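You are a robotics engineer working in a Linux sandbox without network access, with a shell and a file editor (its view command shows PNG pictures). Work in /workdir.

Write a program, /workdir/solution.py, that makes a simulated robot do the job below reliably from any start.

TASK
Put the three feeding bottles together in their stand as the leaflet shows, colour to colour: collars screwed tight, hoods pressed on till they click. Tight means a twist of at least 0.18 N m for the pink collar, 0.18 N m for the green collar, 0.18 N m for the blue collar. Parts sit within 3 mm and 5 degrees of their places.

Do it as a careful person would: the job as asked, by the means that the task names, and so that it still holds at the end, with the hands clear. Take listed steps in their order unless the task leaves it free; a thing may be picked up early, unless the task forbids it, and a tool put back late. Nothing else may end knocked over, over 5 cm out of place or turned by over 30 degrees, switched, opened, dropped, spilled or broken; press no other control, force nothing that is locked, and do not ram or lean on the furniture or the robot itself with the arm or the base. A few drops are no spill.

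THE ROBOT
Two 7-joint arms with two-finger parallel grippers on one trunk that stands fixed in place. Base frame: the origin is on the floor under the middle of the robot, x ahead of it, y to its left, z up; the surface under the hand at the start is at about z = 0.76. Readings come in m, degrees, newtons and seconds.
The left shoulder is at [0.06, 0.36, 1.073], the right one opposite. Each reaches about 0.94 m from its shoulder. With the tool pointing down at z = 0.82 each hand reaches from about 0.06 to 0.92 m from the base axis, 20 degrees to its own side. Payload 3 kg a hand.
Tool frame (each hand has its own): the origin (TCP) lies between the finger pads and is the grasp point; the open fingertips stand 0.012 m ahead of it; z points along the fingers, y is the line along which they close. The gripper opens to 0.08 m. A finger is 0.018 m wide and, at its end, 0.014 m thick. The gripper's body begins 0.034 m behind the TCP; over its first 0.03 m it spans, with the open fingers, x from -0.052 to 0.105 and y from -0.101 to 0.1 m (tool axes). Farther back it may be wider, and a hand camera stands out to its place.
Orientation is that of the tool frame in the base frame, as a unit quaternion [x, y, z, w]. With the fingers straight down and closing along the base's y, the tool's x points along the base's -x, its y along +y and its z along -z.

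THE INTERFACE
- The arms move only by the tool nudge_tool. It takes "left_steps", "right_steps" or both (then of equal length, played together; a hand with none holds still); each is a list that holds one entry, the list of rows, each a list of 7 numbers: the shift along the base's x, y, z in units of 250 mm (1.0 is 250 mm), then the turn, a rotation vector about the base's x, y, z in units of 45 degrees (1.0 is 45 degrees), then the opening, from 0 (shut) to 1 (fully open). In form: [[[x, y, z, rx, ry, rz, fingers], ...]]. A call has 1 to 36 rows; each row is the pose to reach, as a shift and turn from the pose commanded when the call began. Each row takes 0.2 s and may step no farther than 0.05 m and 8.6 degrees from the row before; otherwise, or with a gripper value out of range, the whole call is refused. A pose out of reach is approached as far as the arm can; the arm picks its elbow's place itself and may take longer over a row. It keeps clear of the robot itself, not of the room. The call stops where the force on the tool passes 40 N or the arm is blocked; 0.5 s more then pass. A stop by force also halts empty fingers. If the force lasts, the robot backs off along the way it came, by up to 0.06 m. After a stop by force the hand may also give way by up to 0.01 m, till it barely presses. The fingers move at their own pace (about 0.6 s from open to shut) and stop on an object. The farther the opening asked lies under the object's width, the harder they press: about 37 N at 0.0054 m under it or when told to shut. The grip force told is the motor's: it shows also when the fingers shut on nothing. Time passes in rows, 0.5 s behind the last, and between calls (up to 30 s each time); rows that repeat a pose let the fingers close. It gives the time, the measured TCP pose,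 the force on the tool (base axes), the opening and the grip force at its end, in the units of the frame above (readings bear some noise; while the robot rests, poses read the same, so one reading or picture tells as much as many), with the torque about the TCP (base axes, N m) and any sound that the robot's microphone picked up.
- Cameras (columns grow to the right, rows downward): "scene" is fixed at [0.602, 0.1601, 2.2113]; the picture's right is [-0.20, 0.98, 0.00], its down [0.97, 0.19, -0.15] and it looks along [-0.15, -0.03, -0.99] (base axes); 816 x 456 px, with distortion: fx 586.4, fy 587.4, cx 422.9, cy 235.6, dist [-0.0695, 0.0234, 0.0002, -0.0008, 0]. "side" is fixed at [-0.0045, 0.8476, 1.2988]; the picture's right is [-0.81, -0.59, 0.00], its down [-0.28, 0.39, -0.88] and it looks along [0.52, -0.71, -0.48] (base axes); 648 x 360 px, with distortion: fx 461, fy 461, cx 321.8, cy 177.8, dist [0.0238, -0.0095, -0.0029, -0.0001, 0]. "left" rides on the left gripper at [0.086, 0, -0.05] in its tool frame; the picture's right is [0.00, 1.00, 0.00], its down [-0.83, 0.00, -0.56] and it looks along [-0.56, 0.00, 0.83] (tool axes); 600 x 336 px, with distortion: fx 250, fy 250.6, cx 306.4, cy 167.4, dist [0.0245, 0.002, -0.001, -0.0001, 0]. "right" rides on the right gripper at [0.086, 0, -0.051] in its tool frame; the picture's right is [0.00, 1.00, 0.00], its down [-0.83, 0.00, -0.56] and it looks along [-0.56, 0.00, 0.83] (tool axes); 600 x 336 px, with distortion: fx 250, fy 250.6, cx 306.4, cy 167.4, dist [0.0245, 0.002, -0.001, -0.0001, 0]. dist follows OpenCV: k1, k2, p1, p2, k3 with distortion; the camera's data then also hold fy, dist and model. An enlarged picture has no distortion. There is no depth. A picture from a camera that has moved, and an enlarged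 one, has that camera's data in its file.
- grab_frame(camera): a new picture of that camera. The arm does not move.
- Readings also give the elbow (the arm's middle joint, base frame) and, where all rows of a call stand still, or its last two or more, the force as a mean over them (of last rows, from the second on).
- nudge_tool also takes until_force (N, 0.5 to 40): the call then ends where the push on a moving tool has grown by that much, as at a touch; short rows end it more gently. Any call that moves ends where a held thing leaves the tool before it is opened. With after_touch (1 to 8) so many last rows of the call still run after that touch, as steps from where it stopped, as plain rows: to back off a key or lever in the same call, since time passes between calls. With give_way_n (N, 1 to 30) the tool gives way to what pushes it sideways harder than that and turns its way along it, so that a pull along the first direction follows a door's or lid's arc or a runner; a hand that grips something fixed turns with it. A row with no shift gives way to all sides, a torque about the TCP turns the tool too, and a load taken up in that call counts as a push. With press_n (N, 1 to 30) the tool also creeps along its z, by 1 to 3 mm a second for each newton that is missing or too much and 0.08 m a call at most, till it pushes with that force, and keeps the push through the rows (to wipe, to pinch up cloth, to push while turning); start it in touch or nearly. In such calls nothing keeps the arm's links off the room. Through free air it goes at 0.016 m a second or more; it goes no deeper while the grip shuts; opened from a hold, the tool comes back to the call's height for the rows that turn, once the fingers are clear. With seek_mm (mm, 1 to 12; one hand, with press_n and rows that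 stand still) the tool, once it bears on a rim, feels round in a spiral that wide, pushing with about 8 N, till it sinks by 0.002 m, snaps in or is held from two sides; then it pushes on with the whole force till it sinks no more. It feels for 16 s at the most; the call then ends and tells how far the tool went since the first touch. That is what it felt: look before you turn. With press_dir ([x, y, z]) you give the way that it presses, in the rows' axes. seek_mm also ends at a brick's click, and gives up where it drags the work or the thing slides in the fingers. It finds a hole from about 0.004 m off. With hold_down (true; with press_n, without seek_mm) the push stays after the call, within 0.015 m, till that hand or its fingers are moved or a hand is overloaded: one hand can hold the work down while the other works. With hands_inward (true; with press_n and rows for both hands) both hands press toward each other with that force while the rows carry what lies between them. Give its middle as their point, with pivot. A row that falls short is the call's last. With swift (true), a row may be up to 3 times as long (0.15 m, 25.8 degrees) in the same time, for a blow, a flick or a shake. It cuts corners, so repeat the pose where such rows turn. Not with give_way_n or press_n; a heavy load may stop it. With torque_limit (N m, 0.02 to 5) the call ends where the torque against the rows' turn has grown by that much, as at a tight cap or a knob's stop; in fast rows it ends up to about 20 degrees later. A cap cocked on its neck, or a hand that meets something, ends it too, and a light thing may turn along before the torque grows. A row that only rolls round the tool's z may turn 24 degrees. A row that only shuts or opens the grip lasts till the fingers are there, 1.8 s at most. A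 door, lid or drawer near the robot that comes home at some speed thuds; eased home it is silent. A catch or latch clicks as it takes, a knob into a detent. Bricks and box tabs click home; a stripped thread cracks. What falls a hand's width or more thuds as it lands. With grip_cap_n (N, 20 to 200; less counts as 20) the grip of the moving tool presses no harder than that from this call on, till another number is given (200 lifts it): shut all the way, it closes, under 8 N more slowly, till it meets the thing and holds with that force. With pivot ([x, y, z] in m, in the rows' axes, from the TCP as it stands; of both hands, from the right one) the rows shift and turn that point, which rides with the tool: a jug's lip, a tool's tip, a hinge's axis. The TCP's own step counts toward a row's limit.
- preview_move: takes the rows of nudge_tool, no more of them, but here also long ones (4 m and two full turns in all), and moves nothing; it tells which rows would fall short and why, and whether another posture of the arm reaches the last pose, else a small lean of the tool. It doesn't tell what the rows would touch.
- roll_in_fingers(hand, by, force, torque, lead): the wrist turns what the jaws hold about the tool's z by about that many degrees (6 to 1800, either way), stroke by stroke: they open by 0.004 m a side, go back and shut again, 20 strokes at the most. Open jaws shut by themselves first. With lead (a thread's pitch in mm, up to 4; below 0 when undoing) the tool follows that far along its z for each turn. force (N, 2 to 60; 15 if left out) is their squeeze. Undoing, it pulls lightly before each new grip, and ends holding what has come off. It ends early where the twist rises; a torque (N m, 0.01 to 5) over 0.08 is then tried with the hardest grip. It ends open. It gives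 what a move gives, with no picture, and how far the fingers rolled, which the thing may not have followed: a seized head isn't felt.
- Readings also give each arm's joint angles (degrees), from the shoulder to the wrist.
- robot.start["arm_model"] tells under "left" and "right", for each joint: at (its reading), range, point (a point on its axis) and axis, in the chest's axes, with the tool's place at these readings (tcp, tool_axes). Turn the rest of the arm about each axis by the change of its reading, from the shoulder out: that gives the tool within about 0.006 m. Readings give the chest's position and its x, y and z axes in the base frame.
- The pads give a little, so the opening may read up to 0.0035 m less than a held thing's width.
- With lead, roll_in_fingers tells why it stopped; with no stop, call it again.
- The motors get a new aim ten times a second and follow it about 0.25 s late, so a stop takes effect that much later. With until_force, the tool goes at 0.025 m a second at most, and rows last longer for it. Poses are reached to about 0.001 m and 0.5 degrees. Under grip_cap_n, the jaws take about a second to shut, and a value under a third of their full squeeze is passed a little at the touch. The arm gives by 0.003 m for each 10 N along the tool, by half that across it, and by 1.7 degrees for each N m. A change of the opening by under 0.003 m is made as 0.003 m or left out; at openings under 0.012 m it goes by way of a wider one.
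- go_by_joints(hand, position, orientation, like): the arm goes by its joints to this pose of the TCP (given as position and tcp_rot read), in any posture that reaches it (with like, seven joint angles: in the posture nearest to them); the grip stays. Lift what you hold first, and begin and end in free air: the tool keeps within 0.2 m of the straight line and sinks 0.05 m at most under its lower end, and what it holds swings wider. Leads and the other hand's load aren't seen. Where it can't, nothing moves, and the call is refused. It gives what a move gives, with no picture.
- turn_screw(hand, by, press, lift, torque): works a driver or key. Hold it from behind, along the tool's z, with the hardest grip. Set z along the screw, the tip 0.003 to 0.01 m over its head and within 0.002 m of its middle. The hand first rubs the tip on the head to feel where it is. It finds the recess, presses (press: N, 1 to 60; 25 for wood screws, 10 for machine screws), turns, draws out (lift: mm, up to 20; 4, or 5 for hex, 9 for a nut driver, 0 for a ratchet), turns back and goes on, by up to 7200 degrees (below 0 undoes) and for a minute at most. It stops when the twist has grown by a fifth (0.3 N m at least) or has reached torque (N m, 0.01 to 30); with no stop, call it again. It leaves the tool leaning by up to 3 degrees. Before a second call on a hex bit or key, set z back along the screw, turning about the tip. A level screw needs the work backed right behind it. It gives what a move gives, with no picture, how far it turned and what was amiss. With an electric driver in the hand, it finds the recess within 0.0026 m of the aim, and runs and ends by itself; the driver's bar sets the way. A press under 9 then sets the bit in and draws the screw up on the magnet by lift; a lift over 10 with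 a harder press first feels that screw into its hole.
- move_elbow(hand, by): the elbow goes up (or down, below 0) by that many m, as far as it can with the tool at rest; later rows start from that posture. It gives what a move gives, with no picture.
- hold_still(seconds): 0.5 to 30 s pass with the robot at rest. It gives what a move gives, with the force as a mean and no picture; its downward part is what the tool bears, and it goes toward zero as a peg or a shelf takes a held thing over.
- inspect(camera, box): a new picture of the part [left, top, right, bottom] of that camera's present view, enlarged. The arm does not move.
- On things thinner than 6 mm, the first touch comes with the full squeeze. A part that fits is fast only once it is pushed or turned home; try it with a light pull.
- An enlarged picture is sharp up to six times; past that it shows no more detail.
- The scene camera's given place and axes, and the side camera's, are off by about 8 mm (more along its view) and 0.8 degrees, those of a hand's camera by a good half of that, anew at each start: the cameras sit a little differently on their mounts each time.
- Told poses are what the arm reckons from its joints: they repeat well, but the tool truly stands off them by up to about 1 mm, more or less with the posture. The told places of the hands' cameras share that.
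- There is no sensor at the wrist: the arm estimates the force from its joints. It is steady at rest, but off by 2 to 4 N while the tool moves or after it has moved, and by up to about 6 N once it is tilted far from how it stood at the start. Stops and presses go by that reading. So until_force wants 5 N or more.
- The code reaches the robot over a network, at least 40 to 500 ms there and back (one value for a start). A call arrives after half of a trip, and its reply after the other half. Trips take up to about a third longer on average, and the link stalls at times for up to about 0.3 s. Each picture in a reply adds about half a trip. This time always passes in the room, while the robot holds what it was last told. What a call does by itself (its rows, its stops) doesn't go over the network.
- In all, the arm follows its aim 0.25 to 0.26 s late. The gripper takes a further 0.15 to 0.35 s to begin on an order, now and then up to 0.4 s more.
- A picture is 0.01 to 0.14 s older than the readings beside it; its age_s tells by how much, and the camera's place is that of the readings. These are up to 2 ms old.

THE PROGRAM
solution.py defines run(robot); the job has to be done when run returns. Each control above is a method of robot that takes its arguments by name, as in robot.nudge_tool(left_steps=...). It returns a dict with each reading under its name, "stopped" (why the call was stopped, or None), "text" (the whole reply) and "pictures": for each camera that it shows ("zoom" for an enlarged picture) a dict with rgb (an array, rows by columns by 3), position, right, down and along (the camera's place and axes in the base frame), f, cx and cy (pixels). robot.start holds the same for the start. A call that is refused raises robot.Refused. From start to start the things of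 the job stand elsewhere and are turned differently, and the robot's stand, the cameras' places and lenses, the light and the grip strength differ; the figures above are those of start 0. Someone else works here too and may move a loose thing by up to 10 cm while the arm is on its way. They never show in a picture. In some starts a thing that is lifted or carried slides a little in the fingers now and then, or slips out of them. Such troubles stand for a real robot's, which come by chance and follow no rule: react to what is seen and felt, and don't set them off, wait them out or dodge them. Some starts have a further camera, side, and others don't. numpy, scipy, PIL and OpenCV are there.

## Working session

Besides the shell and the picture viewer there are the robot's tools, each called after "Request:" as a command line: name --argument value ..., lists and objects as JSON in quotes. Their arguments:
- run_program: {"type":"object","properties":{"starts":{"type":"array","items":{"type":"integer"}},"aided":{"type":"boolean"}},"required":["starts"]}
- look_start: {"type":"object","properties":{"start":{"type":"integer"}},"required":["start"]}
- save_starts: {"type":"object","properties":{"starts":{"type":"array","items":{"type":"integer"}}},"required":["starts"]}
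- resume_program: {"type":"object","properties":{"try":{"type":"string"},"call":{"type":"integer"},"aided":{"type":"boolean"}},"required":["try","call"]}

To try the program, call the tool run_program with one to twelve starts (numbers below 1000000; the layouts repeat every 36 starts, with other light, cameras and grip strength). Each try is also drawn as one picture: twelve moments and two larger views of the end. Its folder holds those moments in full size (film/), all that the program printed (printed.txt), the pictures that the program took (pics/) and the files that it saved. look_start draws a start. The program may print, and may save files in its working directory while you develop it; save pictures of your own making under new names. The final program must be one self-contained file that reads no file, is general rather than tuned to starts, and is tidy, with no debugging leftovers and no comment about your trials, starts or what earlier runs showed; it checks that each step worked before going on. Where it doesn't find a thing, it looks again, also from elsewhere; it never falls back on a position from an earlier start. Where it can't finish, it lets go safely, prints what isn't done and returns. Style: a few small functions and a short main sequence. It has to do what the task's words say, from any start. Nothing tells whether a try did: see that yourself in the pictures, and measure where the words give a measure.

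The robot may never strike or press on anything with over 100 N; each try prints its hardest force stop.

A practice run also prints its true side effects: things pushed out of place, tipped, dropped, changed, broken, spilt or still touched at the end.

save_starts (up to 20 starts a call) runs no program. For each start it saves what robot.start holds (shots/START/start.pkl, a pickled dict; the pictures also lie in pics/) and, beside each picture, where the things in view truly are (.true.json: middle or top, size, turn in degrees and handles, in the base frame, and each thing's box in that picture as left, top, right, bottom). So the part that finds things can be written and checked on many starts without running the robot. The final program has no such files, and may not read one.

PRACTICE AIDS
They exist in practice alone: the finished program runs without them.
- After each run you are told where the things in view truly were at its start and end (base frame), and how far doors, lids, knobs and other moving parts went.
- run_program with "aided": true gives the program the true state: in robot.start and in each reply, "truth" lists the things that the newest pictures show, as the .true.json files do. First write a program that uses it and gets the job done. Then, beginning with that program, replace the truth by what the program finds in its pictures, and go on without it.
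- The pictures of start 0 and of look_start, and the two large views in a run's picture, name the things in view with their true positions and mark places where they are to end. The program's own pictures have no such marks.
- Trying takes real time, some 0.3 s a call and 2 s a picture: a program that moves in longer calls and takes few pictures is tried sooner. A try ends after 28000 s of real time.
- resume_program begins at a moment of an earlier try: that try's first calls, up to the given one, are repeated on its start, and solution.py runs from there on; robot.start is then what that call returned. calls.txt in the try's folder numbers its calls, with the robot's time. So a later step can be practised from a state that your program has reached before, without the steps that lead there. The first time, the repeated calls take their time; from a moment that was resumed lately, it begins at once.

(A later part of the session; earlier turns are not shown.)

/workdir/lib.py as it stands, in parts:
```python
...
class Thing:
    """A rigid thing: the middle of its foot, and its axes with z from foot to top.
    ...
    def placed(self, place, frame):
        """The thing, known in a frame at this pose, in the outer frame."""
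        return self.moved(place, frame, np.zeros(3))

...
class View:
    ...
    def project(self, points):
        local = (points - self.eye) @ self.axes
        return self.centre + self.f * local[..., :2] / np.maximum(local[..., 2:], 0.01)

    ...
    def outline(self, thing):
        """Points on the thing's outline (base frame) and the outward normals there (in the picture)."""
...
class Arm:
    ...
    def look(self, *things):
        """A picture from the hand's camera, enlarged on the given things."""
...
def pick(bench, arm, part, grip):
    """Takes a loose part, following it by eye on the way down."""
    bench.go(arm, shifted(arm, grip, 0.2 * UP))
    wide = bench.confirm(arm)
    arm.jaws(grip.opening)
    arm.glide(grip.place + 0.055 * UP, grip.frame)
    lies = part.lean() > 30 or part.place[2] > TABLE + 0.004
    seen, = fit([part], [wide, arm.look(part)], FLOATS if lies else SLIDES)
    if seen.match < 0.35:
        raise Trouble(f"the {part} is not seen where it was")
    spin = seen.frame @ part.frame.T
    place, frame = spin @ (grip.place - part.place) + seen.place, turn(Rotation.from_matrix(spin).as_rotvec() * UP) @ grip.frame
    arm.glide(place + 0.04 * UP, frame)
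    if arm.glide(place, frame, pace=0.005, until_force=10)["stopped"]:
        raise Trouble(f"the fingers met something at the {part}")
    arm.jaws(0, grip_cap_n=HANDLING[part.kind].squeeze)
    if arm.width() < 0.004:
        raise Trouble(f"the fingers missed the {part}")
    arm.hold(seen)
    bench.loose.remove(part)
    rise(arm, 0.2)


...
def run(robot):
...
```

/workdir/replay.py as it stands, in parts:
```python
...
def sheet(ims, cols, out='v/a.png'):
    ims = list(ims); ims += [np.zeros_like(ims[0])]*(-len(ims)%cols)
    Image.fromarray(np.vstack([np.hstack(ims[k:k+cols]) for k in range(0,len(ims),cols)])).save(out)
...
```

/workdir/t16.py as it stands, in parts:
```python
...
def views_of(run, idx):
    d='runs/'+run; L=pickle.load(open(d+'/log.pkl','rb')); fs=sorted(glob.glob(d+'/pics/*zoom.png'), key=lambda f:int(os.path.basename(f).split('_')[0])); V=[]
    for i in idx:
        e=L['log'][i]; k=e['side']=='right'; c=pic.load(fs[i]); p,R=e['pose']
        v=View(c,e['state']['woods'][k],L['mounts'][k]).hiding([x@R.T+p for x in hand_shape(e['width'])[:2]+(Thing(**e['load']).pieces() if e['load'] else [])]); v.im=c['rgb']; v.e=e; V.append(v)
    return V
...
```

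```bash
cd /workdir && cat src/k_screw* src/m_main* dev_log.py sh.sh mk.sh replay.py t16.py
```

```text
def take_collar(arm, collar, frame):
    """Shuts the jaws on the collar's upper step; their width tells if it stands higher or lower than was thought."""
    for _ in range(7):
        arm.glide(collar.at(GRIP), frame)
        arm.jaws(0, grip_cap_n=HANDLING["collar"].squeeze)
        if 0.043 < arm.width() < 0.0495:
            return
        collar.place[2] = max(SEAT, collar.place[2] + np.interp(arm.width(), (0.03, 0.043, 0.0495), (-0.004, -0.001, 0.0015)))
        arm.jaws(HANDLING["collar"].opening)
    raise Trouble(f"the fingers get no hold on the {collar}")


def release_collar(arm, turn_back):
    arm.jaws(HANDLING["collar"].opening)
    arm.nudge(0.002 * UP, turn_back * UP, rows=1 + int(turn_back / 22))


def run_down(bench, colour):
    """Runs a collar down its thread with one hand, pushing so that the bottle does not turn along."""
    empty_hands(bench)
    arm, start, angle = screw_stroke(bench, colour)
    collar, spare = bench.stacks[colour][-1], 0
    bench.go(arm, shifted(arm, start, 0.08 * UP))
    bench.confirm(arm)
    arm.jaws(start.opening)
    arm.glide(collar.at(GRIP + 0.004), start.frame)
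    for _ in range(2000 // angle):
        take_collar(arm, collar, start.frame)
        arm.press(20, -angle, rows=angle // 15, torque_limit=1.0)
        place, frame = arm.pose()
        swept = np.degrees(Rotation.from_matrix(frame @ start.frame.T).magnitude())
        spare = spare + swept if collar.place[2] < SEAT + 0.001 else 0
        collar.place[2] = max(SEAT, min(collar.place[2] - PITCH * swept / 360, place[2] - GRIP + 0.0032))
        release_collar(arm, swept if spare < 300 else 0)
        if spare >= 300:
            collar.worked = 1
            return rise(arm, 0.08)
    raise Trouble(f"the {collar} does not screw down")


def clear_lane(bench, colour):
    """Sets aside a part that lies where a hand has to go to hold a bottle, and gives the best way to tighten its collar."""
    cost, *way = tightening_way(bench, colour)
    for part in sorted(bench.loose, key=lambda part: np.linalg.norm(part.place - bench.stacks[colour][0].place))[:2]:
        if cost > 3 and tightening_way(bench, colour, part)[0] < cost - 1:
            lay_down(bench, take_anyhow(bench, part))
            cost, *way = tightening_way(bench, colour)
    if not way:
        raise Trouble(f"no hand can hold the {colour} bottle")
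    return way


def hold_bottle(bench, helper, hold, bottle):
    """Comes down beside a bottle, goes in and grips its body."""
    bench.go(helper, drawn_back(helper, hold))
    bench.confirm(helper)
    helper.jaws(hold.opening)
    helper.glide(hold.place - 0.03 * hold.frame[:, 2], hold.frame)
    if helper.glide(hold.place, hold.frame, pace=0.005, until_force=12)["stopped"]:
        raise Trouble(f"the hand met something at the {bottle}")
    helper.jaws(0, grip_cap_n=200)
    if helper.width() < 0.045:
        raise Trouble(f"the fingers get no hold on the {bottle}")


def twist(arm, helper):
    """Turns the gripped collar till it resists, lets it go, and gives the twist that both arms felt (N m)."""
    arm.press(25, rows=4, torque_limit=2)
    if not arm.press(25, -TWIST_STROKE, rows=TWIST_STROKE // 2, torque_limit=0.45)["stopped"]:
        release_collar(arm, TWIST_STROKE)
        return 0.0
    arm.press(25, rows=4, torque_limit=2)
    arm.press(25, -3.5, torque_limit=2)
    loaded = arm.read("wrist_torque")[2] - helper.read("wrist_torque")[2]
    release_collar(arm, 0)
    return (loaded - arm.read("wrist_torque")[2] + helper.read("wrist_torque")[2]) / 2


def tighten(bench, colour):
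    """Twists a collar tight while the other hand holds the bottle."""
    empty_hands(bench)
    helper, hold, arm, grip = clear_lane(bench, colour)
    collar = bench.stacks[colour][-1]
    hold_bottle(bench, helper, hold, bench.stacks[colour][1])
    travel(arm, helper, bench.room(), drawn_back(arm, grip))
    arm.jaws(grip.opening)
    arm.glide(collar.at(GRIP + 0.03), grip.frame)
    for _ in range(25):
        take_collar(arm, collar, grip.frame)
        felt = twist(arm, helper)
        if felt > TIGHT:
            break
    withdraw(bench)
    if felt <= TIGHT or collar.place[2] > SEAT + 0.0025:
        raise Trouble(f"the {collar} does not get tight on its seat")
    collar.worked = 2
    print(f"The {collar} is tight at {felt:.2f} N m.")


def withdraw(bench):
    """Takes the hands, the upper one first, out of the work and to their homes; they let go of all but a load."""
    for arm in sorted(bench.arms, key=lambda arm: -arm.pose()[0][2]):
        if arm.opening == 0 and not arm.load:
            arm.jaws(arm.width() + 0.018)
        place, frame = arm.pose()
        if place[2] < 1.0 + 0.05 * bool(arm.load):
            arm.glide(place + 0.03 * (UP if arm.load else -frame[:, 2]))
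            rise(arm, 0.1)
        bench.park(arm)
STEPS = {"place in its ring": partial(add, "bottle"), "vent tube": partial(add, "tube"), "teat": partial(add, "teat"),
         "collar": partial(add, "collar"), "screwed-down collar": run_down, "tight collar": tighten, "hood": partial(add, "hood")}


def recover(bench):
    """Takes the hands out of the work, looks at the table anew and puts down a load that is no longer held well."""
    withdraw(bench)
    bench.survey()
    for arm in bench.arms:
        if arm.load and not arm.check_load(arm.look(arm.held())):
            lay_down(bench, arm)


def work(bench, troubles):
    """Does the leaflet's steps in their order, each for all three bottles, going by what is seen to be done."""
    if not bench.busy and troubles[None] < 4:
        make_room(bench)
    while todo := [job for job in zip(map(bench.stage, COLOURS), COLOURS) if job[0] < len(STEPS) and troubles[job] < 6]:
        bench.busy = stage, colour = min(todo)
        list(STEPS.values())[stage](bench, colour)


def run(robot):
    bench, troubles = Bench(robot), Counter()
    for _ in range(30):
        try:
            recover(bench)
            work(bench, troubles)
            empty_hands(bench)
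            withdraw(bench)
            break
        except Trouble as trouble:
            print(f"Trouble: {trouble}.")
            troubles[bench.busy] += 1
            for arm in bench.arms:
                arm.whim = 0.5 * (troubles[bench.busy] - 1)
    for colour in COLOURS:
        for name in list(STEPS)[bench.stage(colour):][:1]:
            print(f"Not done: the {colour} bottle lacks its {name} and all that comes after.")


import pickle, time, traceback, sys
LOG, TRACE, STATE = [], [], {}
def _plain(x):
    if isinstance(x, Thing): return dict(vars(x))
    return x
def _state(b):
    return dict(table=b.table, fixtures=[_plain(t) for t in b.fixtures], loose=[_plain(t) for t in b.loose], stacks={c: [_plain(t) for t in s] for c, s in b.stacks.items()},
                mounts=[a.mount.copy() for a in b.arms], woods=[a.wood for a in b.arms], loads=[_plain(a.load) for a in b.arms], sights=[_plain(a.sight) for a in b.arms], openings=[a.opening for a in b.arms])
def say(*a):
    b = STATE["bench"]; TRACE.append("%4d %6.1f " % (STATE.get("calls", 0), b.arms[0].readings["clock"]) + " ".join(str(np.round(x, 4).tolist()) if isinstance(x, (np.ndarray, float)) else str(x) for x in a))
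_init = Bench.__init__
def init(self, robot):
    _init(self, robot); STATE["bench"] = self
Bench.__init__ = init
_look = Arm.look
def look(self, *things):
    v = _look(self, *things); STATE["calls"] = STATE.get("calls", 0) + 1
    LOG.append(dict(side=self.side, pose=self.pose(), q=self.posture(), width=self.width(), load=_plain(self.load), state=_state(STATE["bench"]), call=STATE["calls"],
                    things=[_plain(t) for t in things], who=sys._getframe(1).f_code.co_name, truth=STATE.pop("truth", None)))
    say("look", len(LOG) - 1, self.side, LOG[-1]["who"]); return v
Arm.look = look
_order = Arm.order
def order(self, control, **kw):
    try:
        return _order(self, control, **kw)
    finally:
        r = self.readings; STATE["calls"] = STATE.get("calls", 0) + 1
        STATE.setdefault("states", {})[STATE["calls"]] = pickle.dumps(_state(STATE["bench"]))
        f = sys._getframe(1)
        while f.f_code.co_name in ("nudge", "glide", "swing", "travel"): f = f.f_back
        say(" ", self.side[0], f.f_code.co_name, {k: v for k, v in kw.items() if k in ("press_n", "seek_mm", "torque_limit")} or "", self.read("position"), "F", self.read("contact_force"), "Tz", float(self.read("wrist_torque")[2]), float(STATE["bench"].other(self).read("wrist_torque")[2]) if "press_n" in kw else "", "w", self.width(),
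            (r["stopped"] or "")[:90], *[l[:150] for l in r["text"].split("\n") if "heard" in l or "seek" in l or "short" in l], "q", self.read("joint angles").round().astype(int).tolist())
Arm.order = order
_fit = fit
def fit(things, views, freedom=SLIDES, reach=0.008, mount=None):
    out = _fit(things, views, freedom, reach, mount); who = sys._getframe(1).f_code.co_name
    if who not in ("find", "find_stand"):
        say("   fit", who, things[0], "moved", ((out[0].middle() - things[0].middle()) * 1000).round(1), "turned %.1f" % np.degrees(np.arccos(np.clip(out[0].frame[:, 2] @ things[0].frame[:, 2], -1, 1))), "match %.2f" % out[0].match, out[0].middle())
    return out
def _traced(fn):
    def inner(*a, **k):
        say("==", fn.__name__, *[str(x) if not isinstance(x, (Pose, Arm)) else ("cost %.1f open %.3f" % (x.cost, x.opening) if isinstance(x, Pose) else x.side) for x in a if isinstance(x, (str, Thing, Arm, Pose))])
        try: return fn(*a, **k)
        except Trouble as t:
            if not getattr(t, "told", 0): say("!!", t); t.told = 1
            raise
    inner.__name__ = fn.__name__
    return inner
for _n in ("pick", "lay_down", "add", "run_down", "recover", "make_room", "line_up", "lower", "verify", "tighten", "hold_bottle"): globals()[_n] = _traced(globals()[_n])
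STEPS = {n: partial(add, *f.args) if isinstance(f, partial) else globals()[f.__name__] for n, f in STEPS.items()}
def restore(b, s):
    T = lambda d: d and Thing(**{k: np.array(v) if isinstance(v, list) else v for k, v in d.items()})
    b.table = tuple(np.array(x) for x in s["table"]); b.fixtures = [T(d) for d in s["fixtures"]]; b.loose = [T(d) for d in s["loose"]]; b.stacks = {c: [T(d) for d in v] for c, v in s["stacks"].items()}
    for a, m, w, l, o in zip(b.arms, s["mounts"], s["woods"], s["loads"], s["openings"]): a.mount, a.wood, a.load, a.opening = np.array(m), np.float32(w), T(l), o
    for a, l in zip(b.arms, s['sights']): a.sight = T(l)
_run = run
def run(robot):
    t0 = time.time()
    try:
        globals().get("dev_run", _run)(robot)
    except Exception:
        print(traceback.format_exc()[-400:])
    finally:
        b = STATE["bench"]
        pickle.dump(dict(log=LOG, things=[_plain(t) for t in b.things()], table=b.table, mounts=[a.mount for a in b.arms], states=STATE.get("states")), open("log.pkl", "wb"))
        open("trace.txt", "w").write("\n".join(TRACE) + "\n")
        print("real", round(time.time() - t0), "sim", b.arms[0].readings["clock"])
#!/bin/sh
# sh.sh RUN from to [width]: trace between two call numbers, compact
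awk -v a=$2 -v b=$3 '$1>=a && $1<=b' runs/$1/trace.txt | sed 's/stopped in row \([0-9]*\).*as was asked/STOP/; s/ q \[.*//; s/fit //; s/moved //; s/turned/t/; s/match/m/; s/, /,/g; s/Tz [-0-9.]* *[-0-9.]* w/w/' | grep -v " look \| park \| go " | tr -s ' ' | cut -d' ' -f2,4- | cut -c1-${4:-140}
#!/bin/sh
# mk.sh [RUN CALL]: dev build; with RUN CALL resumes there and runs dev_stop.py
./build.sh lib.py
if [ -n "$1" ]; then (cat lib.py dev_log.py; python3 resume.py $1 $2; cat dev_resume.py dev_stop.py) > solution.py; else cat lib.py dev_log.py > solution.py; fi
python3 -c "import solution"
from lib import *
import pic, truth, pickle, glob, time, sys, os, re
from PIL import Image
def overlay(view, things, scale=1):
    im = cv2.resize(view.im, None, fx=scale, fy=scale, interpolation=cv2.INTER_CUBIC)
    for t in things:
        p, n = view.outline(t)
        for u in (view.project(p)+.5)*scale-.5:
            if 0<=u[0]<im.shape[1]-1 and 0<=u[1]<im.shape[0]-1: im[int(round(u[1])), int(round(u[0]))] = (255,0,0)
    return im
def load(d, mounts=None, upto=None):
    d = 'runs/'+d; L = pickle.load(open(d+'/log.pkl','rb')); V=[]; wood={}
    for f,e in zip(sorted(glob.glob(d+'/pics/*zoom.png'), key=lambda f:int(os.path.basename(f).split('_')[0])), L['log'][:upto]):
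        c = pic.load(f); h=e['side']; p,R=e['pose']; wood.setdefault(h, wood_chroma(c['rgb']))
        v = View(c, wood[h], np.zeros(6) if mounts is None else L['mounts'][h=='right'])
        v=v.hiding([x@R.T+p for x in hand_shape(e['width'])[:2]+(Thing(**e['load']).pieces() if e['load'] else [])])
        v.h=h; v.im=c['rgb']; v.e=e; v.name=os.path.basename(f)[:-9]; V.append(v)
    return V, L
def sheet(ims, cols, out='v/a.png'):
    ims = list(ims); ims += [np.zeros_like(ims[0])]*(-len(ims)%cols)
    Image.fromarray(np.vstack([np.hstack(ims[k:k+cols]) for k in range(0,len(ims),cols)])).save(out)
def true_things(s, T=None):
    out=[]
    for t in (T or truth.things(s%36)):
        n=t['name']; c=np.array(t['centre'])
        if n=='vent tube' or n=='bottle stand' or 'leaflet' in n: continue
        kind=n.split()[-1]; col='amber' if kind=='teat' else n.split()[0]
        out.append(Thing(kind,col,np.array([c[0],c[1],TABLE]),np.eye(3)))
    return out
def crop(v, t, half=40, scale=4, tint=False, reach=3):
    c=np.int32(v.project(t.middle())); pad=200
    src = v.im if not tint else np.repeat(np.uint8(np.clip(v.tints[t.colour]*100,0,255))[...,None],3,2)
    im=cv2.copyMakeBorder(src,pad,pad,pad,pad,cv2.BORDER_CONSTANT)
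    c=np.clip(c,-pad+half,np.array(v.rgb.shape[1::-1])+pad-half-1)
    im=cv2.resize(im[c[1]+pad-half:c[1]+pad+half,c[0]+pad-half:c[0]+pad+half],None,fx=scale,fy=scale,interpolation=cv2.INTER_CUBIC)
    p,n=v.outline(t)
    def dot(u,col):
        u=(u-c+half+.5)*scale-.5
        if 0<=u[0]<im.shape[1]-1 and 0<=u[1]<im.shape[0]-1: im[int(u[1]):int(u[1])+2,int(u[0]):int(u[0])+2]=col
    for u in v.project(p): dot(u,(255,0,0))
    pts,gaps,_=v.edges(t,reach)
    for q,g in zip(pts,gaps):
        k=np.argmin(np.linalg.norm(p-q,axis=1))
        if np.isfinite(g): dot(v.project(q)+g*n[k],(255,255,0))
    return im
def edgeplot(v, things, scale=2, reach=6):
    im=cv2.resize(v.im,None,fx=scale,fy=scale,interpolation=cv2.INTER_CUBIC)
    def dot(u,col):
        u=(u+.5)*scale-.5
        if 0<=u[0]<im.shape[1]-1 and 0<=u[1]<im.shape[0]-1: im[int(u[1]):int(u[1])+2,int(u[0]):int(u[0])+2]=col
    for t in things:
        p,n=v.outline(t)
        for u in v.project(p): dot(u,(255,0,0))
        pts,gaps,_=v.edges(t,reach)
        for q,g in zip(pts,gaps):
            k=np.argmin(np.linalg.norm(p-q,axis=1))
            if np.isfinite(g): dot(v.project(q)+g*n[k],(255,255,0))
    return im
def things_of(e):
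    s=e['state']; T=[Thing(**t) for t in s['fixtures']+s['loose']+sum(s['stacks'].values(),[])]
    rings=[t for t in T if t.kind=='ring']
    return T+[replace(r,kind='stand',colour='white') for r in rings[1:2]]
def same(v, f=600, size=(300,400), c=(150,60)):
    M=np.array([[f/v.f,0,c[0]-f/v.f*v.centre[0]],[0,f/v.f,c[1]-f/v.f*v.centre[1]]])
    return cv2.warpAffine(v.im,M,size,flags=cv2.INTER_CUBIC)
class _Fake:
    class Refused(Exception): pass
    def __init__(s,n): s.start=truth.start(n%36)
def bench_at(run, i):
    """bench as at look i of a run (other arm: its last logged posture or lookout)"""
    L=pickle.load(open(f'runs/{run}/log.pkl','rb')); e=L['log'][i]; s=e['state']; b=Bench(_Fake(int(run.split('start')[1])))
    T=lambda d: d and Thing(**d)
    b.table=s['table']; b.fixtures=[T(d) for d in s['fixtures']]; b.loose=[T(d) for d in s['loose']]; b.stacks={c:[T(d) for d in v] for c,v in s['stacks'].items()}
    for a,m,w,l in zip(b.arms,s['mounts'],s['woods'],s['loads']):
        a.mount,a.wood,a.load=m,w,T(l)
        if a.side==e['side']: put(a,e['q'])
        else: put(a,b.lookout(a,LOOKOUTS[a.side][0]).posture)
    return b
def put(a,q):
    _,_,p,R=a.chain.forward(np.array(q)[None]); a.readings[a.side+'_joint angles']=np.degrees(q); a.readings[a.side+'_position']=p[0]; a.readings[a.side+'_tcp_rot']=Rotation.from_matrix(R[0]).as_quat()
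def explain(b, arm, goal, start=None):
    other=b.other(arm); room=b.room(); path=np.linspace(arm.posture() if start is None else start,goal.posture,24)
    print('q',np.degrees(path[[0,-1]]).round().astype(int).tolist())
    print('room',(room.margin(arm,path,arm.width(),arm.load)*1000).round().astype(int).tolist())
    print('balls',((room.gap(balls(arm,path)[:,:8],.1)-BALL).min(0)*1000).round().astype(int).tolist())
    print('other',(apart(balls(arm,path),balls(other,other.posture()[None]))*1000).round().astype(int).tolist())
# surveys of a run: match of stack landmarks (present) and of absent ones; note_parts
from replay import *
import replay
def views_of(run, idx):
    d='runs/'+run; L=pickle.load(open(d+'/log.pkl','rb')); fs=sorted(glob.glob(d+'/pics/*zoom.png'), key=lambda f:int(os.path.basename(f).split('_')[0])); V=[]
    for i in idx:
        e=L['log'][i]; k=e['side']=='right'; c=pic.load(fs[i]); p,R=e['pose']
        v=View(c,e['state']['woods'][k],L['mounts'][k]).hiding([x@R.T+p for x in hand_shape(e['width'])[:2]+(Thing(**e['load']).pieces() if e['load'] else [])]); v.im=c['rgb']; v.e=e; V.append(v)
    return V
def surveys(run):
    L=pickle.load(open('runs/'+run+'/log.pkl','rb')); o=[i for i,e in enumerate(L['log']) if e['who']=='overview']
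    return [o[k:k+5] for k in range(0,len(o),5)]
if __name__=='__main__':
  run=sys.argv[1]
  for k in map(int,sys.argv[2:]):
    idx=surveys(run)[k]; V=views_of(run,idx); b=bench_at(run,idx[-1]+(k==0)*7); t0=time.time()
    for a in b.arms: a.load=None
    b.note_furniture(V); print('survey',k,idx[0],[r.place[:2].round(4).tolist() for r in b.rings()], round(b.rings()[0].match,2))
    for c,st in b.stacks.items():
        print(' ',c,len(st)-1,'top %.2f'%fit([landmark_of(st)],V)[0].match, end='; ')
        while st[1:] and fit([landmark_of(st)],V)[0].match<.2: st.pop()
        if len(st)<6:
            kind=KINDS[len(st)-1]; nxt=Thing(kind,{"tube": "purple", "teat": "amber"}.get(kind, c),np.append(st[0].place[:2],TABLE+HANDLING[kind].seat),np.eye(3))
            print('absent',kind,'%.2f'%fit([landmark_of(st+[nxt])],V)[0].match,'perched %.2f'%fit([replace(nxt,kind='flange' if kind=='tube' else kind,place=nxt.place+.005*UP)],V,FLOATS,.015)[0].match)
    b.note_parts(V); b.note_perched(V)
    print('  ',[(str(p),p.middle().round(3).tolist(),round(p.lean()),round(p.match,2)) for p in b.loose], dict(b.missing()), [b.stage(c) for c in COLOURS], round(time.time()-t0,1))
```

```bash
cd /workdir && echo 43; ./sh.sh 029_start43 25 46 170; echo 45; ./sh.sh 029_start45 68 88 170
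```

```text
43
25 calibrate blue ring [-0.8,0.7,0.0] t 0.0 m 0.99 [0.5244,0.1136,0.781]
25 calibrate blue ring [0.0,0.0,0.0] t 0.0 m 0.99 [0.5244,0.1136,0.781]
25 == make_room
25 == add bottle blue
25 == pick right blue bottle cost 0.1 open 0.062
29 r jaws [0.3824,0.2177,1.0723] F [-0.7,-1.0,0.9] w 0.0621 
30 r pick [0.3822,0.2181,0.9266] F [1.0,0.0,1.1] w 0.0621 
31 pick blue bottle [1.1,1.0,0.0] t 0.0 m 0.53 [0.3833,0.219,0.817]
32 r pick [0.383,0.2191,0.9118] F [-0.4,-1.2,1.7] w 0.0621 
33 r pick [0.3831,0.2197,0.8726] F [0.5,0.0,2.4] w 0.0621 
34 r jaws [0.3832,0.2197,0.8728] F [0.4,-0.2,2.4] w 0.0398 
35 slip blue bottle [3.9,-0.3,0.7] t 6.2 m 0.59 [0.0039,-0.0003,0.0577]
36 r rise [0.383,0.2187,1.072] F [0.5,-0.5,0.4] w 0.0398 
36 == line_up right blue
38 slip blue bottle [-3.5,1.0,1.7] t 4.9 m 0.75 [-0.0035,0.001,0.0587]
39 r line_up [0.5244,0.1132,0.9289] F [1.1,0.1,0.1] w 0.0398 
40 note_top blue ring [-0.8,-0.1,0.0] t 0.0 m 0.94 [0.5244,0.1131,0.781]
40 slip blue bottle [-1.1,0.1,-0.3] t 1.1 m 0.82 [-0.0011,0.0001,0.0567]
41 r line_up [0.5239,0.1123,0.9117] F [0.7,0.1,2.1] w 0.0398 
41 == lower right
42 r touch [0.5243,0.1125,0.9031] F [0.3,0.3,3.3] w 0.0398 STOP; the 
43 r press {'press_n': 10,'seek_mm': 5} [0.5246,0.1076,0.9023] F [-0.8,1.6,8.0] w 0.0398 
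43 == recover
44 r withdraw [0.5235,0.1068,0.9327] F [1.3,0.7,-0.3] w 0.0398 
45 r rise [0.524,0.1062,1.0323] F [1.3,-0.7,2.1] w 0.0398 
45
68 verify green bottle [-0.5,0.3,0.0] t 0.0 m 0.59 [0.5121,0.1678,0.827]
68 == add bottle pink
68 == pick left pink bottle cost 0.7 open 0.062
71 l jaws [0.3579,0.3532,1.0747] F [1.6,-2.0,-0.8] w 0.0619 
72 l pick [0.3579,0.3533,0.9302] F [-0.8,-0.3,1.3] w 0.0619 
73 pick pink bottle [1.2,0.2,0.0] t 0.0 m 0.99 [0.3573,0.3534,0.817]
74 l pick [0.36,0.3537,0.9143] F [-0.6,0.1,1.8] w 0.0619 
75 l pick [0.3593,0.3533,0.8757] F [0.9,1.8,1.9] w 0.0619 
76 l jaws [0.3593,0.3533,0.8758] F [0.9,1.8,1.9] w 0.039 
77 slip pink bottle [-0.1,-0.3,1.2] t 0.1 m 0.92 [-0.0001,-0.0003,0.0582]
78 l rise [0.3587,0.353,1.0758] F [-1.2,0.8,0.8] w 0.039 
78 == line_up left pink
81 slip pink bottle [-4.2,0.4,-5.6] t 6.2 m 0.80 [-0.0042,0.0004,0.0514]
82 l line_up [0.5169,0.0828,0.9394] F [0.5,0.0,0.3] w 0.0385 
83 note_top pink ring [0.9,-0.2,0.0] t 0.0 m 0.97 [0.519,0.0815,0.781]
83 slip pink bottle [-4.2,0.4,0.2] t 6.8 m 0.80 [-0.0042,0.0004,0.0572]
84 l line_up [0.5155,0.083,0.9208] F [0.1,0.2,-0.7] w 0.0385 
84 == lower left
85 l touch [0.5154,0.0833,0.9099] F [0.5,-0.1,1.2] w 0.0385 STOP; the c
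86 l press {'press_n': 10,'seek_mm': 5} [0.5212,0.0838,0.91] F [-2.3,1.1,7.5] w 0.0387 
86 == recover
87 l withdraw [0.5207,0.0844,0.9404] F [-0.3,-0.2,-2.5] w 0.0387 
88 l rise [0.5204,0.0845,1.0405] F [0.0,0.3,-2.5] w 0.0387 
```

```bash
cd /workdir && echo 47; ./sh.sh 029_start47 68 88 170; echo 41; ./sh.sh 029_start41 93 113 170
```

```text
47
68 verify green bottle [-0.1,0.3,-0.0] t 0.0 m 0.65 [0.4376,0.1602,0.827]
68 == add bottle pink
68 == pick left pink bottle cost 0.2 open 0.062
71 l jaws [0.4463,0.3612,1.0734] F [1.0,0.5,-0.3] w 0.0624 
72 l pick [0.4454,0.3607,0.9293] F [0.1,0.5,-0.7] w 0.0624 
73 pick pink bottle [0.5,-0.9,0.0] t 0.0 m 0.98 [0.4452,0.3604,0.817]
74 l pick [0.4465,0.3601,0.9142] F [-1.1,0.6,-0.7] w 0.0624 
75 l pick [0.4464,0.3601,0.8736] F [2.4,0.6,-1.2] w 0.0624 
76 l jaws [0.4464,0.3601,0.8736] F [2.4,0.5,-1.1] w 0.0399 
77 slip pink bottle [-0.4,-0.3,1.0] t 0.1 m 0.91 [-0.0004,-0.0003,0.058]
78 l rise [0.4462,0.3598,1.0739] F [1.6,0.2,-1.4] w 0.0399 
78 == line_up left pink
81 slip pink bottle [-0.7,-0.0,0.7] t 0.2 m 0.78 [-0.0007,-0.0,0.0577]
82 l line_up [0.442,0.0735,0.93] F [0.0,-0.3,-1.1] w 0.0399 
83 note_top pink ring [0.7,-0.3,0.0] t 0.0 m 0.97 [0.442,0.0737,0.781]
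83 slip pink bottle [-5.6,0.2,0.6] t 10.0 m 0.63 [-0.0056,0.0002,0.0576]
84 l line_up [0.4397,0.0747,0.9137] F [1.1,1.3,-1.5] w 0.0399 
84 == lower left
85 l touch [0.4396,0.0747,0.9043] F [0.9,1.2,0.1] w 0.0399 STOP; the c
86 l press {'press_n': 10,'seek_mm': 5} [0.439,0.0793,0.9023] F [-4.8,0.7,7.4] w 0.0399 
86 == recover
87 l withdraw [0.44,0.08,0.9331] F [0.7,-0.2,-1.3] w 0.0399 
88 l rise [0.4405,0.08,1.0326] F [1.4,1.7,-1.1] w 0.0399 
41
102 slip blue bottle [0.8,-1.5,0.5] t 0.5 m 0.72 [0.0008,-0.0015,0.0575]
102 == add bottle blue
102 == line_up right blue
104 slip blue bottle [4.1,-0.2,-0.7] t 4.5 m 0.72 [0.0041,-0.0002,0.0563]
105 r line_up [0.4123,0.0731,0.9297] F [-0.5,1.1,0.6] w 0.0393 
106 note_top blue ring [4.9,0.8,0.0] t 0.0 m 0.94 [0.4169,0.074,0.781]
106 slip blue bottle [0.4,-0.4,-0.2] t 0.2 m 0.62 [0.0004,-0.0004,0.0568]
107 r line_up [0.4166,0.0738,0.9296] F [-0.7,2.0,1.0] w 0.0393 
108 note_top blue ring [-0.3,0.1,0.0] t 0.0 m 0.96 [0.4166,0.0741,0.781]
108 slip blue bottle [0.7,0.0,-0.2] t 0.2 m 0.63 [0.0007,0.0,0.0568]
109 r line_up [0.4165,0.0741,0.9133] F [-1.2,1.9,-0.1] w 0.0393 
109 == lower right
110 r touch [0.4171,0.0744,0.9044] F [0.5,1.0,1.5] w 0.0393 STOP; the 
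111 r press {'press_n': 10,'seek_mm': 5} [0.4135,0.0765,0.9026] F [-0.3,-2.9,11.6] w 0.039 
111 == recover
112 r withdraw [0.4121,0.0774,0.9352] F [-1.1,2.3,2.3] w 0.039 
113 r rise [0.4117,0.077,1.0355] F [-1.4,2.4,1.7] w 0.039 
```

```bash
cd /workdir && for s in 43 45 47 41; do echo $s; grep -n "look " runs/029_start$s/trace.txt | awk -v s=$s '{c=$2} (s==43&&c>=30&&c<=50)||(s==45&&c>=72&&c<=90)||(s==47&&c>=72&&c<=90)||(s==41&&c>=60&&c<=112)' | tr -s ' ' | cut -d' ' -f2,5- | tr '\n' ';'; echo; done; cat pic.py truth.py | head -60
```

```text
43
31 12 right pick;35 13 right hold;38 14 right confirm;40 15 right line_up;48 16 left overview;50 17 left overview;
45
73 24 left pick;77 25 left hold;81 26 left confirm;83 27 left line_up;
47
73 24 left pick;77 25 left hold;81 26 left confirm;83 27 left line_up;
41
60 23 left overview;62 24 left overview;65 25 right overview;67 26 right overview;69 27 right confirm;72 28 right pick;76 29 right hold;79 30 right confirm;84 31 left overview;86 32 left overview;88 33 right overview;90 34 right overview;92 35 right overview;94 36 left overview;96 37 left overview;99 38 right overview;101 39 right overview;102 40 right recover;104 41 right confirm;106 42 right line_up;108 43 right line_up;
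import json, numpy as np, cv2
from PIL import Image
def load(path):
    c = json.load(open(path[:-4] + '.json'))
    for k in ('position', 'right', 'down', 'along', 'dist'):
        if k in c: c[k] = np.array(c[k], float)
    c['rgb'] = np.array(Image.open(path).convert('RGB')); return c
def proj(c, P):
    d = np.asarray(P, float) - c['position']; z = d @ c['along']; x = d @ c['right'] / z; y = d @ c['down'] / z
    if 'dist' in c:
        k1, k2, p1, p2, k3 = c['dist']; r = x*x + y*y; g = 1 + k1*r + k2*r*r
        x, y = x*g + 2*p1*x*y + p2*(r + 2*x*x), y*g + p1*(r + 2*y*y) + 2*p2*x*y
    return np.stack([c['cx'] + c['f']*x, c['cy'] + c.get('fy', c['f'])*y], -1)
def ray(c, uv):
    K = np.array([[c['f'], 0, c['cx']], [0, c.get('fy', c['f']), c['cy']], [0, 0, 1]])
    x, y = cv2.undistortPoints(np.array([[uv]], float), K, c.get('dist', np.zeros(5)))[0, 0]
    return x*c['right'] + y*c['down'] + c['along']
def onz(c, uv, z):
    r = ray(c, uv); return c['position'] + r*(z - c['position'][2])/r[2]
def tri(views):
    A = np.zeros((3, 3)); b = np.zeros(3)
    for c, uv in views:
        r = ray(c, uv); r /= np.linalg.norm(r); M = np.eye(3) - np.outer(r, r); A += M; b += M @ c['position']
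    return np.linalg.solve(A, b)
def ortho(c, z, x0, x1, y0, y1, res):
    X, Y = np.meshgrid(np.arange(x1, x0, -res), np.arange(y1, y0, -res), indexing='ij')
    uv = proj(c, np.stack([X, Y, np.full_like(X, z)], -1)).astype(np.float32)
    return cv2.remap(c['rgb'], uv[..., 0], uv[..., 1], cv2.INTER_CUBIC)
import json,glob,pickle,numpy as np
def things(s):
    out=[]
    for f in sorted(glob.glob(f'shots/{s}/pics/*.true.json')):
        for t in json.load(open(f))['things']:
            if not any(o['name']==t['name'] and o['centre']==t['centre'] for o in out): out.append(t)
    return out
def start(s): return pickle.load(open(f'shots/{s}/start.pkl','rb'))
```

```bash
cd /workdir && cat > t17.py <<'E'
# show in-hand looks with the believed load: t17.py RUN:idx ...
from t16 import *
def show(run,i,size=(400,400),f=620):
    v,=views_of(run,[i]); e=v.e; p,R=e['pose']
    k=e['side']=='right'; s=e['state']['sights'][k]
    v.clear=np.ones_like(v.clear)
    im=v.im.copy()
    M=np.array([[f/v.f,0,size[0]/2-f/v.f*v.centre[0]],[0,f/v.f,130-f/v.f*v.centre[1]]])
    im=cv2.warpAffine(v.im,M,size,flags=cv2.INTER_CUBIC)
    if s:
        t=Thing(**s).placed(p,R); pts,_=v.outline(t)
        for u in v.project(pts)@M[:,:2].T+M[:,2]:
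            if 0<=u[0]<size[0]-1 and 0<=u[1]<size[1]-1: im[int(u[1]):int(u[1])+2,int(u[0]):int(u[0])+1]=(255,255,0)
    cv2.putText(im,f'{run[-2:]}:{i} {e["who"]}',(5,15),0,.5,(0,0,0),1)
    return im
if __name__=='__main__':
    sheet([show('029_start'+a.split(':')[0] if len(a.split(':')[0])<4 else a.split(':')[0],int(a.split(':')[1])) for a in sys.argv[1:]],3)
E
python3 t17.py 43:13 43:14 43:15 45:25 45:26 45:27 47:25 47:26 47:27
```

```text
(no output)
```

View /workdir/v/a.png

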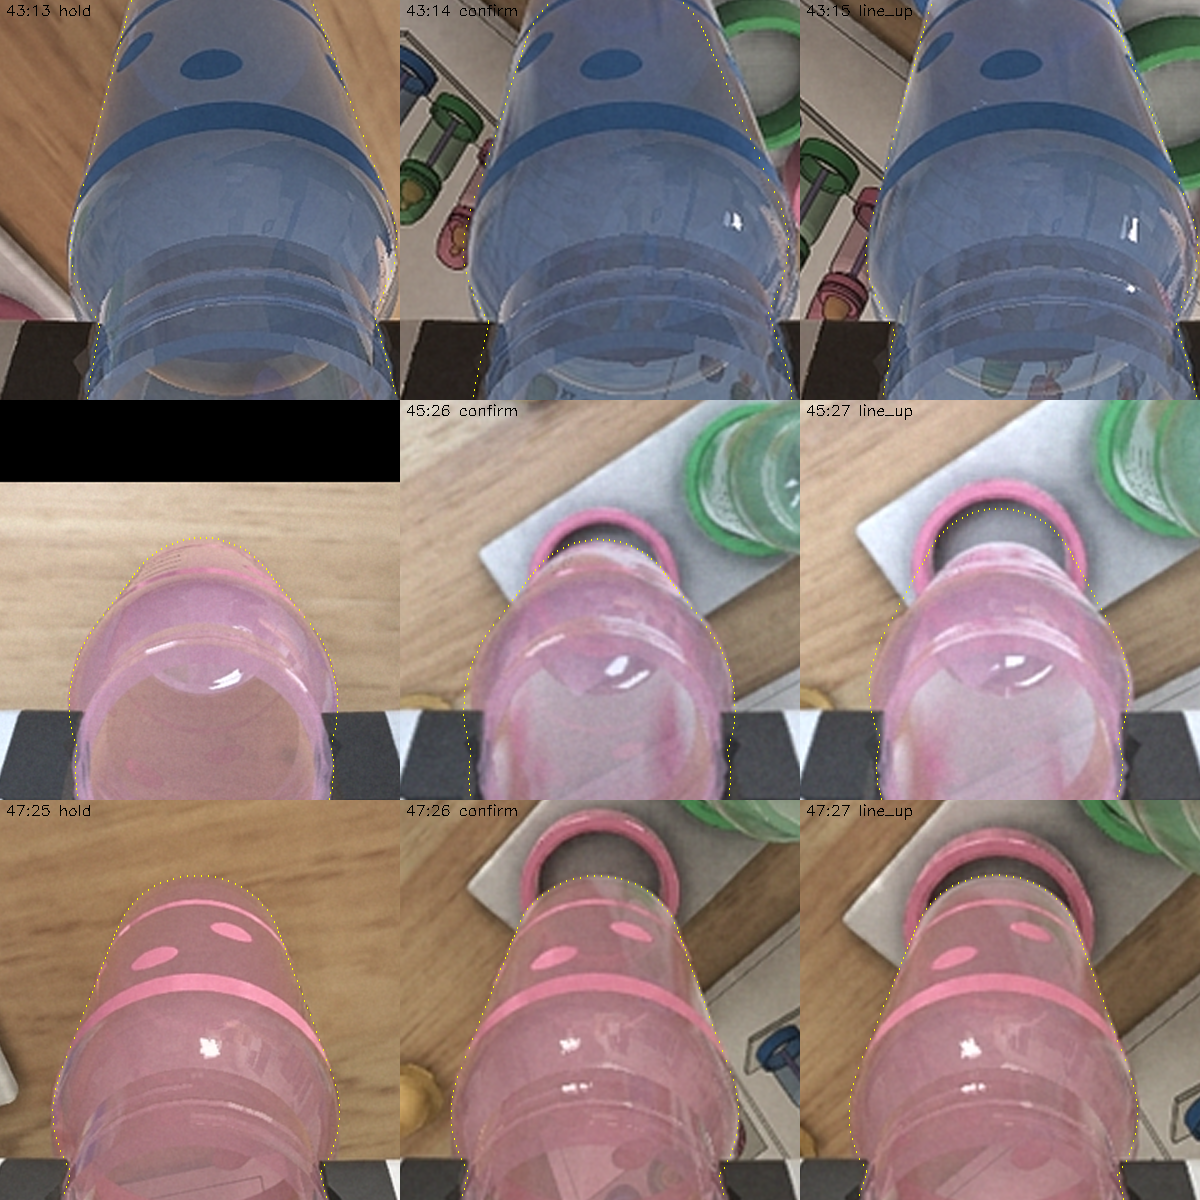

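```bash
cd /workdir && cat > t18.py <<'E'
import re,sys,glob
for d in sorted(glob.glob('runs/029_start*')):
    out=[]; cur=None; look=None
    for l in open(d+'/trace.txt'):
        m=re.search(r'look (\d+) (\w+) (\w+)',l)
        if m: look=m.groups()
        m=re.search(r'fit slip (.*) moved \[(.*)\] turned (\S+) match (\S+)',l)
        if m:
            v=[float(x) for x in m[2].split(',')]
            if look[2]=='hold': continue
            if (v[0]**2+v[2]**2)**.5>1.8 or float(m[3])>3:
                out.append(f"{look[0]}:{m[1].split()[-1][:3]}({v[0]:.0f},{v[2]:.0f},{float(m[3]):.0f}°,{m[4][1:]})")
        if 'slipped out' in l and '!!' in l: out.append('OUT:'+l.split('the ')[1].split(' slipped')[0])
    print(d[-2:],' '.join(out))
E
python3 t18.py; grep -h "left the tool" runs/029*/trace.txt | head -3 | cut -c1-260
```

```text
36 57:tub(-1,-1,5°,.76) 117:hoo(4,1,23°,.96) 118:hoo(0,-1,4°,.89) 144:hoo(-2,-1,3°,.95)
37 14:bot(-4,-4,3°,.74) 38:tub(-5,0,8°,.96) OUT:part 178:hoo(-2,3,2°,.93) 184:hoo(-1,1,11°,.64) 185:hoo(2,-2,2°,.70)
38 41:bot(-2,-0,1°,.76) 88:bot(-3,1,0°,.45) 89:bot(3,-1,3°,.46) OUT:tube 240:col(-2,0,1°,.97)
39 80:tub(2,-3,6°,.85) 159:hoo(1,-3,2°,.91)
40 15:bot(-3,0,4°,.68) 20:bot(2,-0,3°,.78) 21:bot(-5,1,9°,.55) 26:bot(-1,-6,0°,.79) 44:tub(18,3,3°,.35) 45:tub(18,4,5°,.51) 46:tub(-3,-1,8°,.51) 147:tea(0,-3,0°,.72) 154:tea(0,-5,0°,.82) OUT:teat
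41 41:bot(4,-1,4°,.72) 53:bot(-1,-9,3°,.62) OUT:blue bottle 103:bot(-2,2,7°,.53) 104:bot(-2,1,4°,.43) 114:bot(6,-6,3°,.86) OUT:green bottle 186:tub(1,-2,2°,.86) 216:tub(-4,-4,8°,.45) 241:tea(0,3,0°,.68) 242:tea(0,-2,0°,.73) 266:tea(0,-3,0°,.75) 278:tea(0,-2,0°,.81) 279:tea(0,2,0°,.76) 302:tea(0,-7,0°,.49)
42 15:bot(-2,1,4°,.71) 39:tub(1,-3,4°,.88) OUT:tube OUT:teat 190:hoo(1,-0,3°,.94)
43 14:bot(-4,2,5°,.75) 21:bot(2,1,1°,.79) 43:bot(-5,0,9°,.64) 49:bot(4,2,9°,.89) 51:bot(-4,-0,10°,.60) 52:bot(-9,4,9°,.39) 58:bot(9,-2,14°,.77) 60:bot(-5,1,11°,.56) 61:bot(4,-0,11°,.67) 62:bot(-5,1,11°,.54) 69:bot(6,-0,11°,.81) 71:bot(-5,2,10°,.55) 72:bot(6,-0,11°,.75) 73:bot(-6,2,10°,.54) 131:col(-3,5,13°,.95) 142:col(2,-0,9°,.83) 166:col(-1,1,3°,.79) 178:col(-3,0,23°,.72) 179:col(-1,-6,16°,.51) 238:col(-3,4,17°,.43) 239:col(-2,-2,6°,.55)
44 OUT:blue bottle 40:tub(-2,-2,0°,.83) 46:tub(-0,-2,0°,.93) 58:tub(-1,-2,0°,.94) 71:tub(-1,-2,0°,.94) 134:hoo(-1,2,0°,.96) 158:hoo(1,-2,1°,.96)
45 14:bot(-1,-7,0°,.67) 26:bot(-4,-6,6°,.80) 27:bot(-4,0,7°,.80) 33:bot(-3,-5,3°,.78) 34:bot(-5,-1,9°,.68) 35:bot(-6,0,12°,.59) 36:bot(9,2,19°,.70) 37:bot(-5,0,8°,.74) 43:bot(5,6,10°,.80) 44:bot(-6,-1,10°,.65) 45:bot(-6,1,13°,.50) 46:bot(6,1,12°,.43) 47:bot(-5,0,12°,.52) OUT:pink bottle 72:bot(-2,1,17°,.47) 73:bot(-6,4,2°,.60) 80:bot(5,-0,6°,.39)
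46 39:tub(2,-1,1°,.96) 63:tea(0,-2,0°,.69)
47 27:bot(-6,1,10°,.63) 33:bot(6,1,10°,.88) 35:bot(-6,0,10°,.58) 36:bot(5,1,10°,.84)
 378  597.6   r press {'press_n': 20, 'torque_limit': 1.0} [0.5613, 0.1826, 0.8913] F [0.1, 0.6, 1.9] Tz -0.15 -0.02 w 0.0 stopped in row 3 (right hand): the held thing left the tool; the commanded pose is now the q [34, 47, 19, 77, -16, 58, -101]
 329  582.0   l rise  [0.6644, 0.1598, 0.8317] F [0.0, 0.9, -2.3] Tz 0.1  w 0.0 stopped in row 2 (left hand): the held thing left the tool; the commanded pose is now the  q [18, 44, 2, 87, -6, 69, -11]
 445  761.6   r park  [0.4876, -0.1663, 1.1993] F [-0.1, 0.0, -0.1] Tz -0.01  w 0.0096 stopped (right hand): the held thing left the tool; the commanded pose is now the measured heard: thud q [25, -13, 1, 113, -3, 85, -28]
```

```bash
cd /workdir && python3 - <<'E'
from t17 import *
A="36:56 36:57 37:37 37:38 39:79 39:80 42:38 42:39 36:116 36:117 39:158 39:159 41:52 41:53 45:13 45:14".split()
sheet([show('029_start'+a.split(':')[0],int(a.split(':')[1]),(300,330),460) for a in A],4)
E
```

```text
(no output)
```

View /workdir/v/a.png

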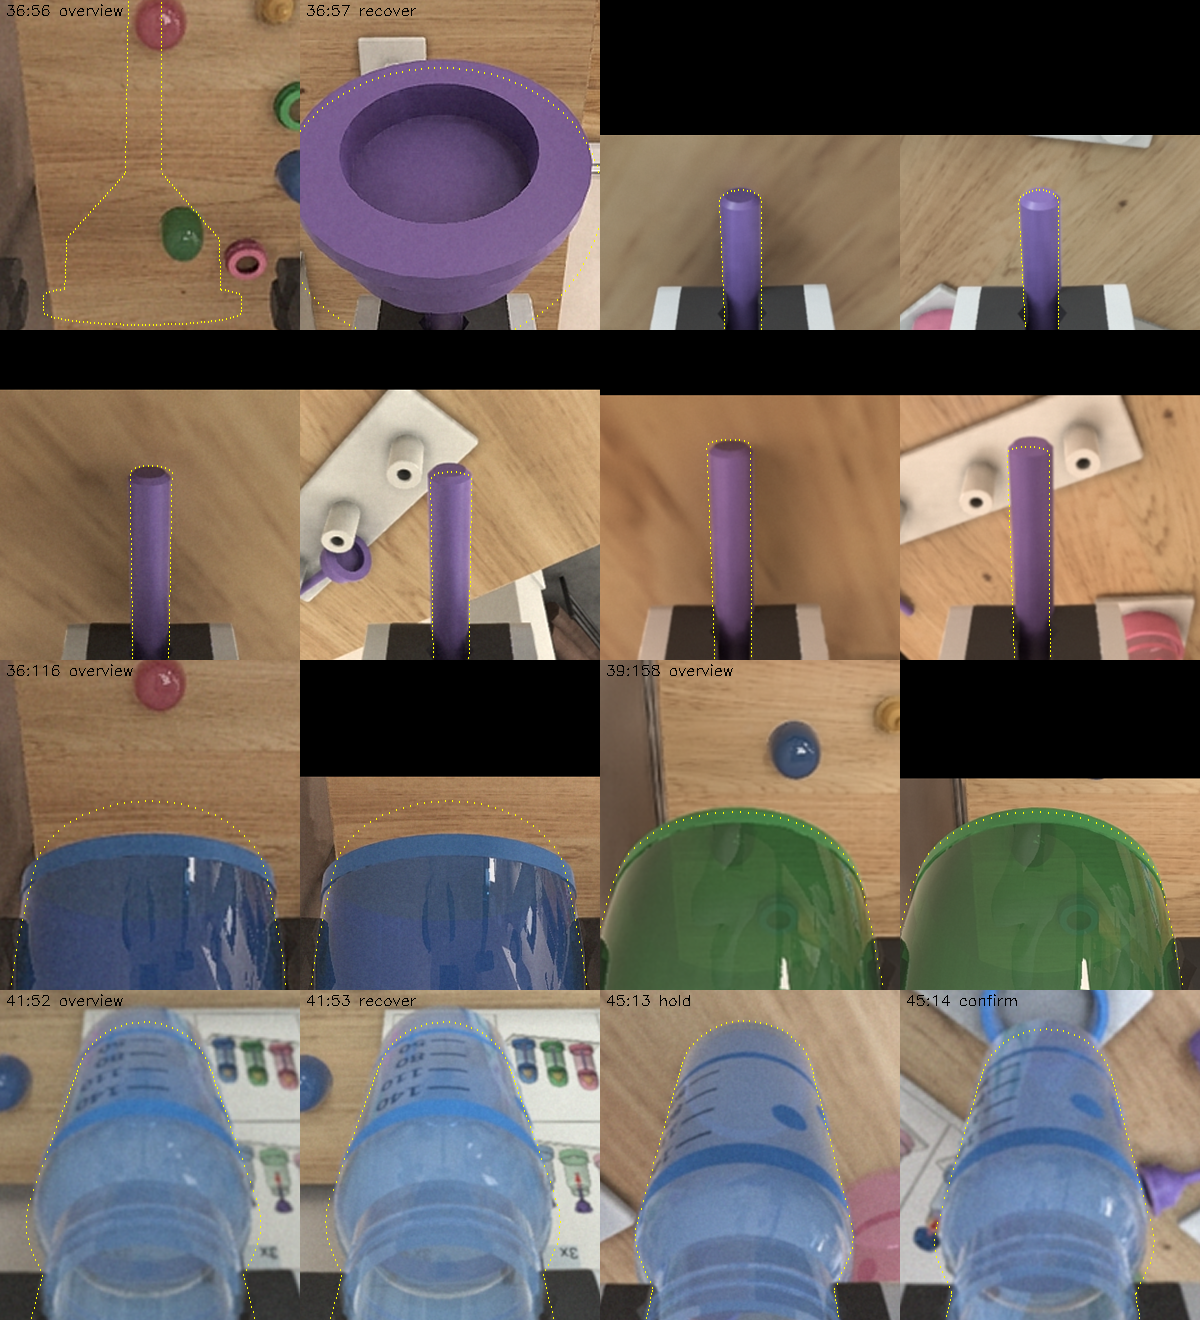

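```bash
cd /workdir && for s in 36 37 38 39 40 41 42 43 44 45 46 47; do echo -n "$s [$(tail -1 runs/029_start$s/trace.txt | awk '{print $1, $2}')]: "; grep '!!' runs/029_start$s/trace.txt | sed 's/something on the table has moved/MOVED/; s/the //g; s/is not seen where it was/UNSEEN/; s/slipped out of fingers/OUT/; s/go_by_joints.*/GBJ/; s/does not/not/; s/stopped in row.*/STOP/' | awk '{c=$1; $1=$2=$3=""; if ($0==p) {n++} else {if (n>0) printf "(+%d)", n; n=0; printf " %s:%s;", c, substr($0,4,38)}; p=$0} END {if (n>0) printf "(+%d)", n; print ""}'; done
```

```text
36 [679 1085.9]:  161:MOVED; 556:blue hood did not click; 584:MOVED;(+1) 620:fingers missed green hood;
37 [749 1226.2]:  378:part OUT; 401:no tube for green bottle is to be seen;(+5) 602:hand met something at pink bottle; 680:blue hood UNSEEN;
38 [1030 1724.3]:  32:fingers met something at tube;(+2) 87:MOVED;(+4) 201:green bottle not sit right on green bo; 247:MOVED; 329:tube OUT; 385:MOVED;(+18)
39 [520 1030.2]:  47:MOVED; 103:tube UNSEEN;(+9) 324:fingers met something at tube; 342:tube UNSEEN; 357:MOVED;(+1)
40 [457 778.7]:  153:tube not sit right on green bottle; 171:tube UNSEEN;(+9) 353:fingers met something at tube; 378:MOVED;(+4) 445:teat OUT;
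41 [764 1329.4]:  47:MOVED;(+1) 111:blue bottle not go home; 136:MOVED;(+1) 185:blue bottle OUT; 228:green bottle not sit right on green bo; 267:green bottle not go home; 292:MOVED;(+1) 341:green bottle OUT; 366:MOVED;(+4) 550:tube not sit right on pink bottle; 584:MOVED; 615:teat not go home;(+1) 669:MOVED; 698:teat not go home;(+1)
42 [816 1564.2]:  121:tube OUT; 217:MOVED;(+1) 276:teat OUT; 312:MOVED;(+2) 405:it found no way there; nothing moved; 608:MOVED;(+3)
43 [861 1752.3]:  43:blue bottle not go home;(+1) 128:pink bottle not go home;(+1) 175:pink bottle not stay put in fingers; 336:fingers missed blue collar; 405:pink collar not go home; 431:MOVED; 458:STOP; 484:MOVED;(+3) 589:STOP;(+1) 642:MOVED;(+2) 726:no tube for pink bottle is to be seen; 748:MOVED;
44 [697 1247.7]:  35:blue bottle OUT; 234:MOVED;(+4)
45 [342 515.2]:  86:pink bottle not go home;(+1) 137:pink bottle not stay put in fingers; 140:pink bottle OUT; 173:pink bottle not sit right on pink bott; 215:pink bottle not go home; 232:MOVED;(+1) 279:it found no way there; nothing moved;(+21)
46 [593 1074.2]:  399:it found no way there; nothing moved;(+3)
47 [405 615.5]:  86:pink bottle not go home; 177:it found no way there; nothing moved; 198:fingers missed tube;(+1) 235:it found no way there; nothing moved;(+25)
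```

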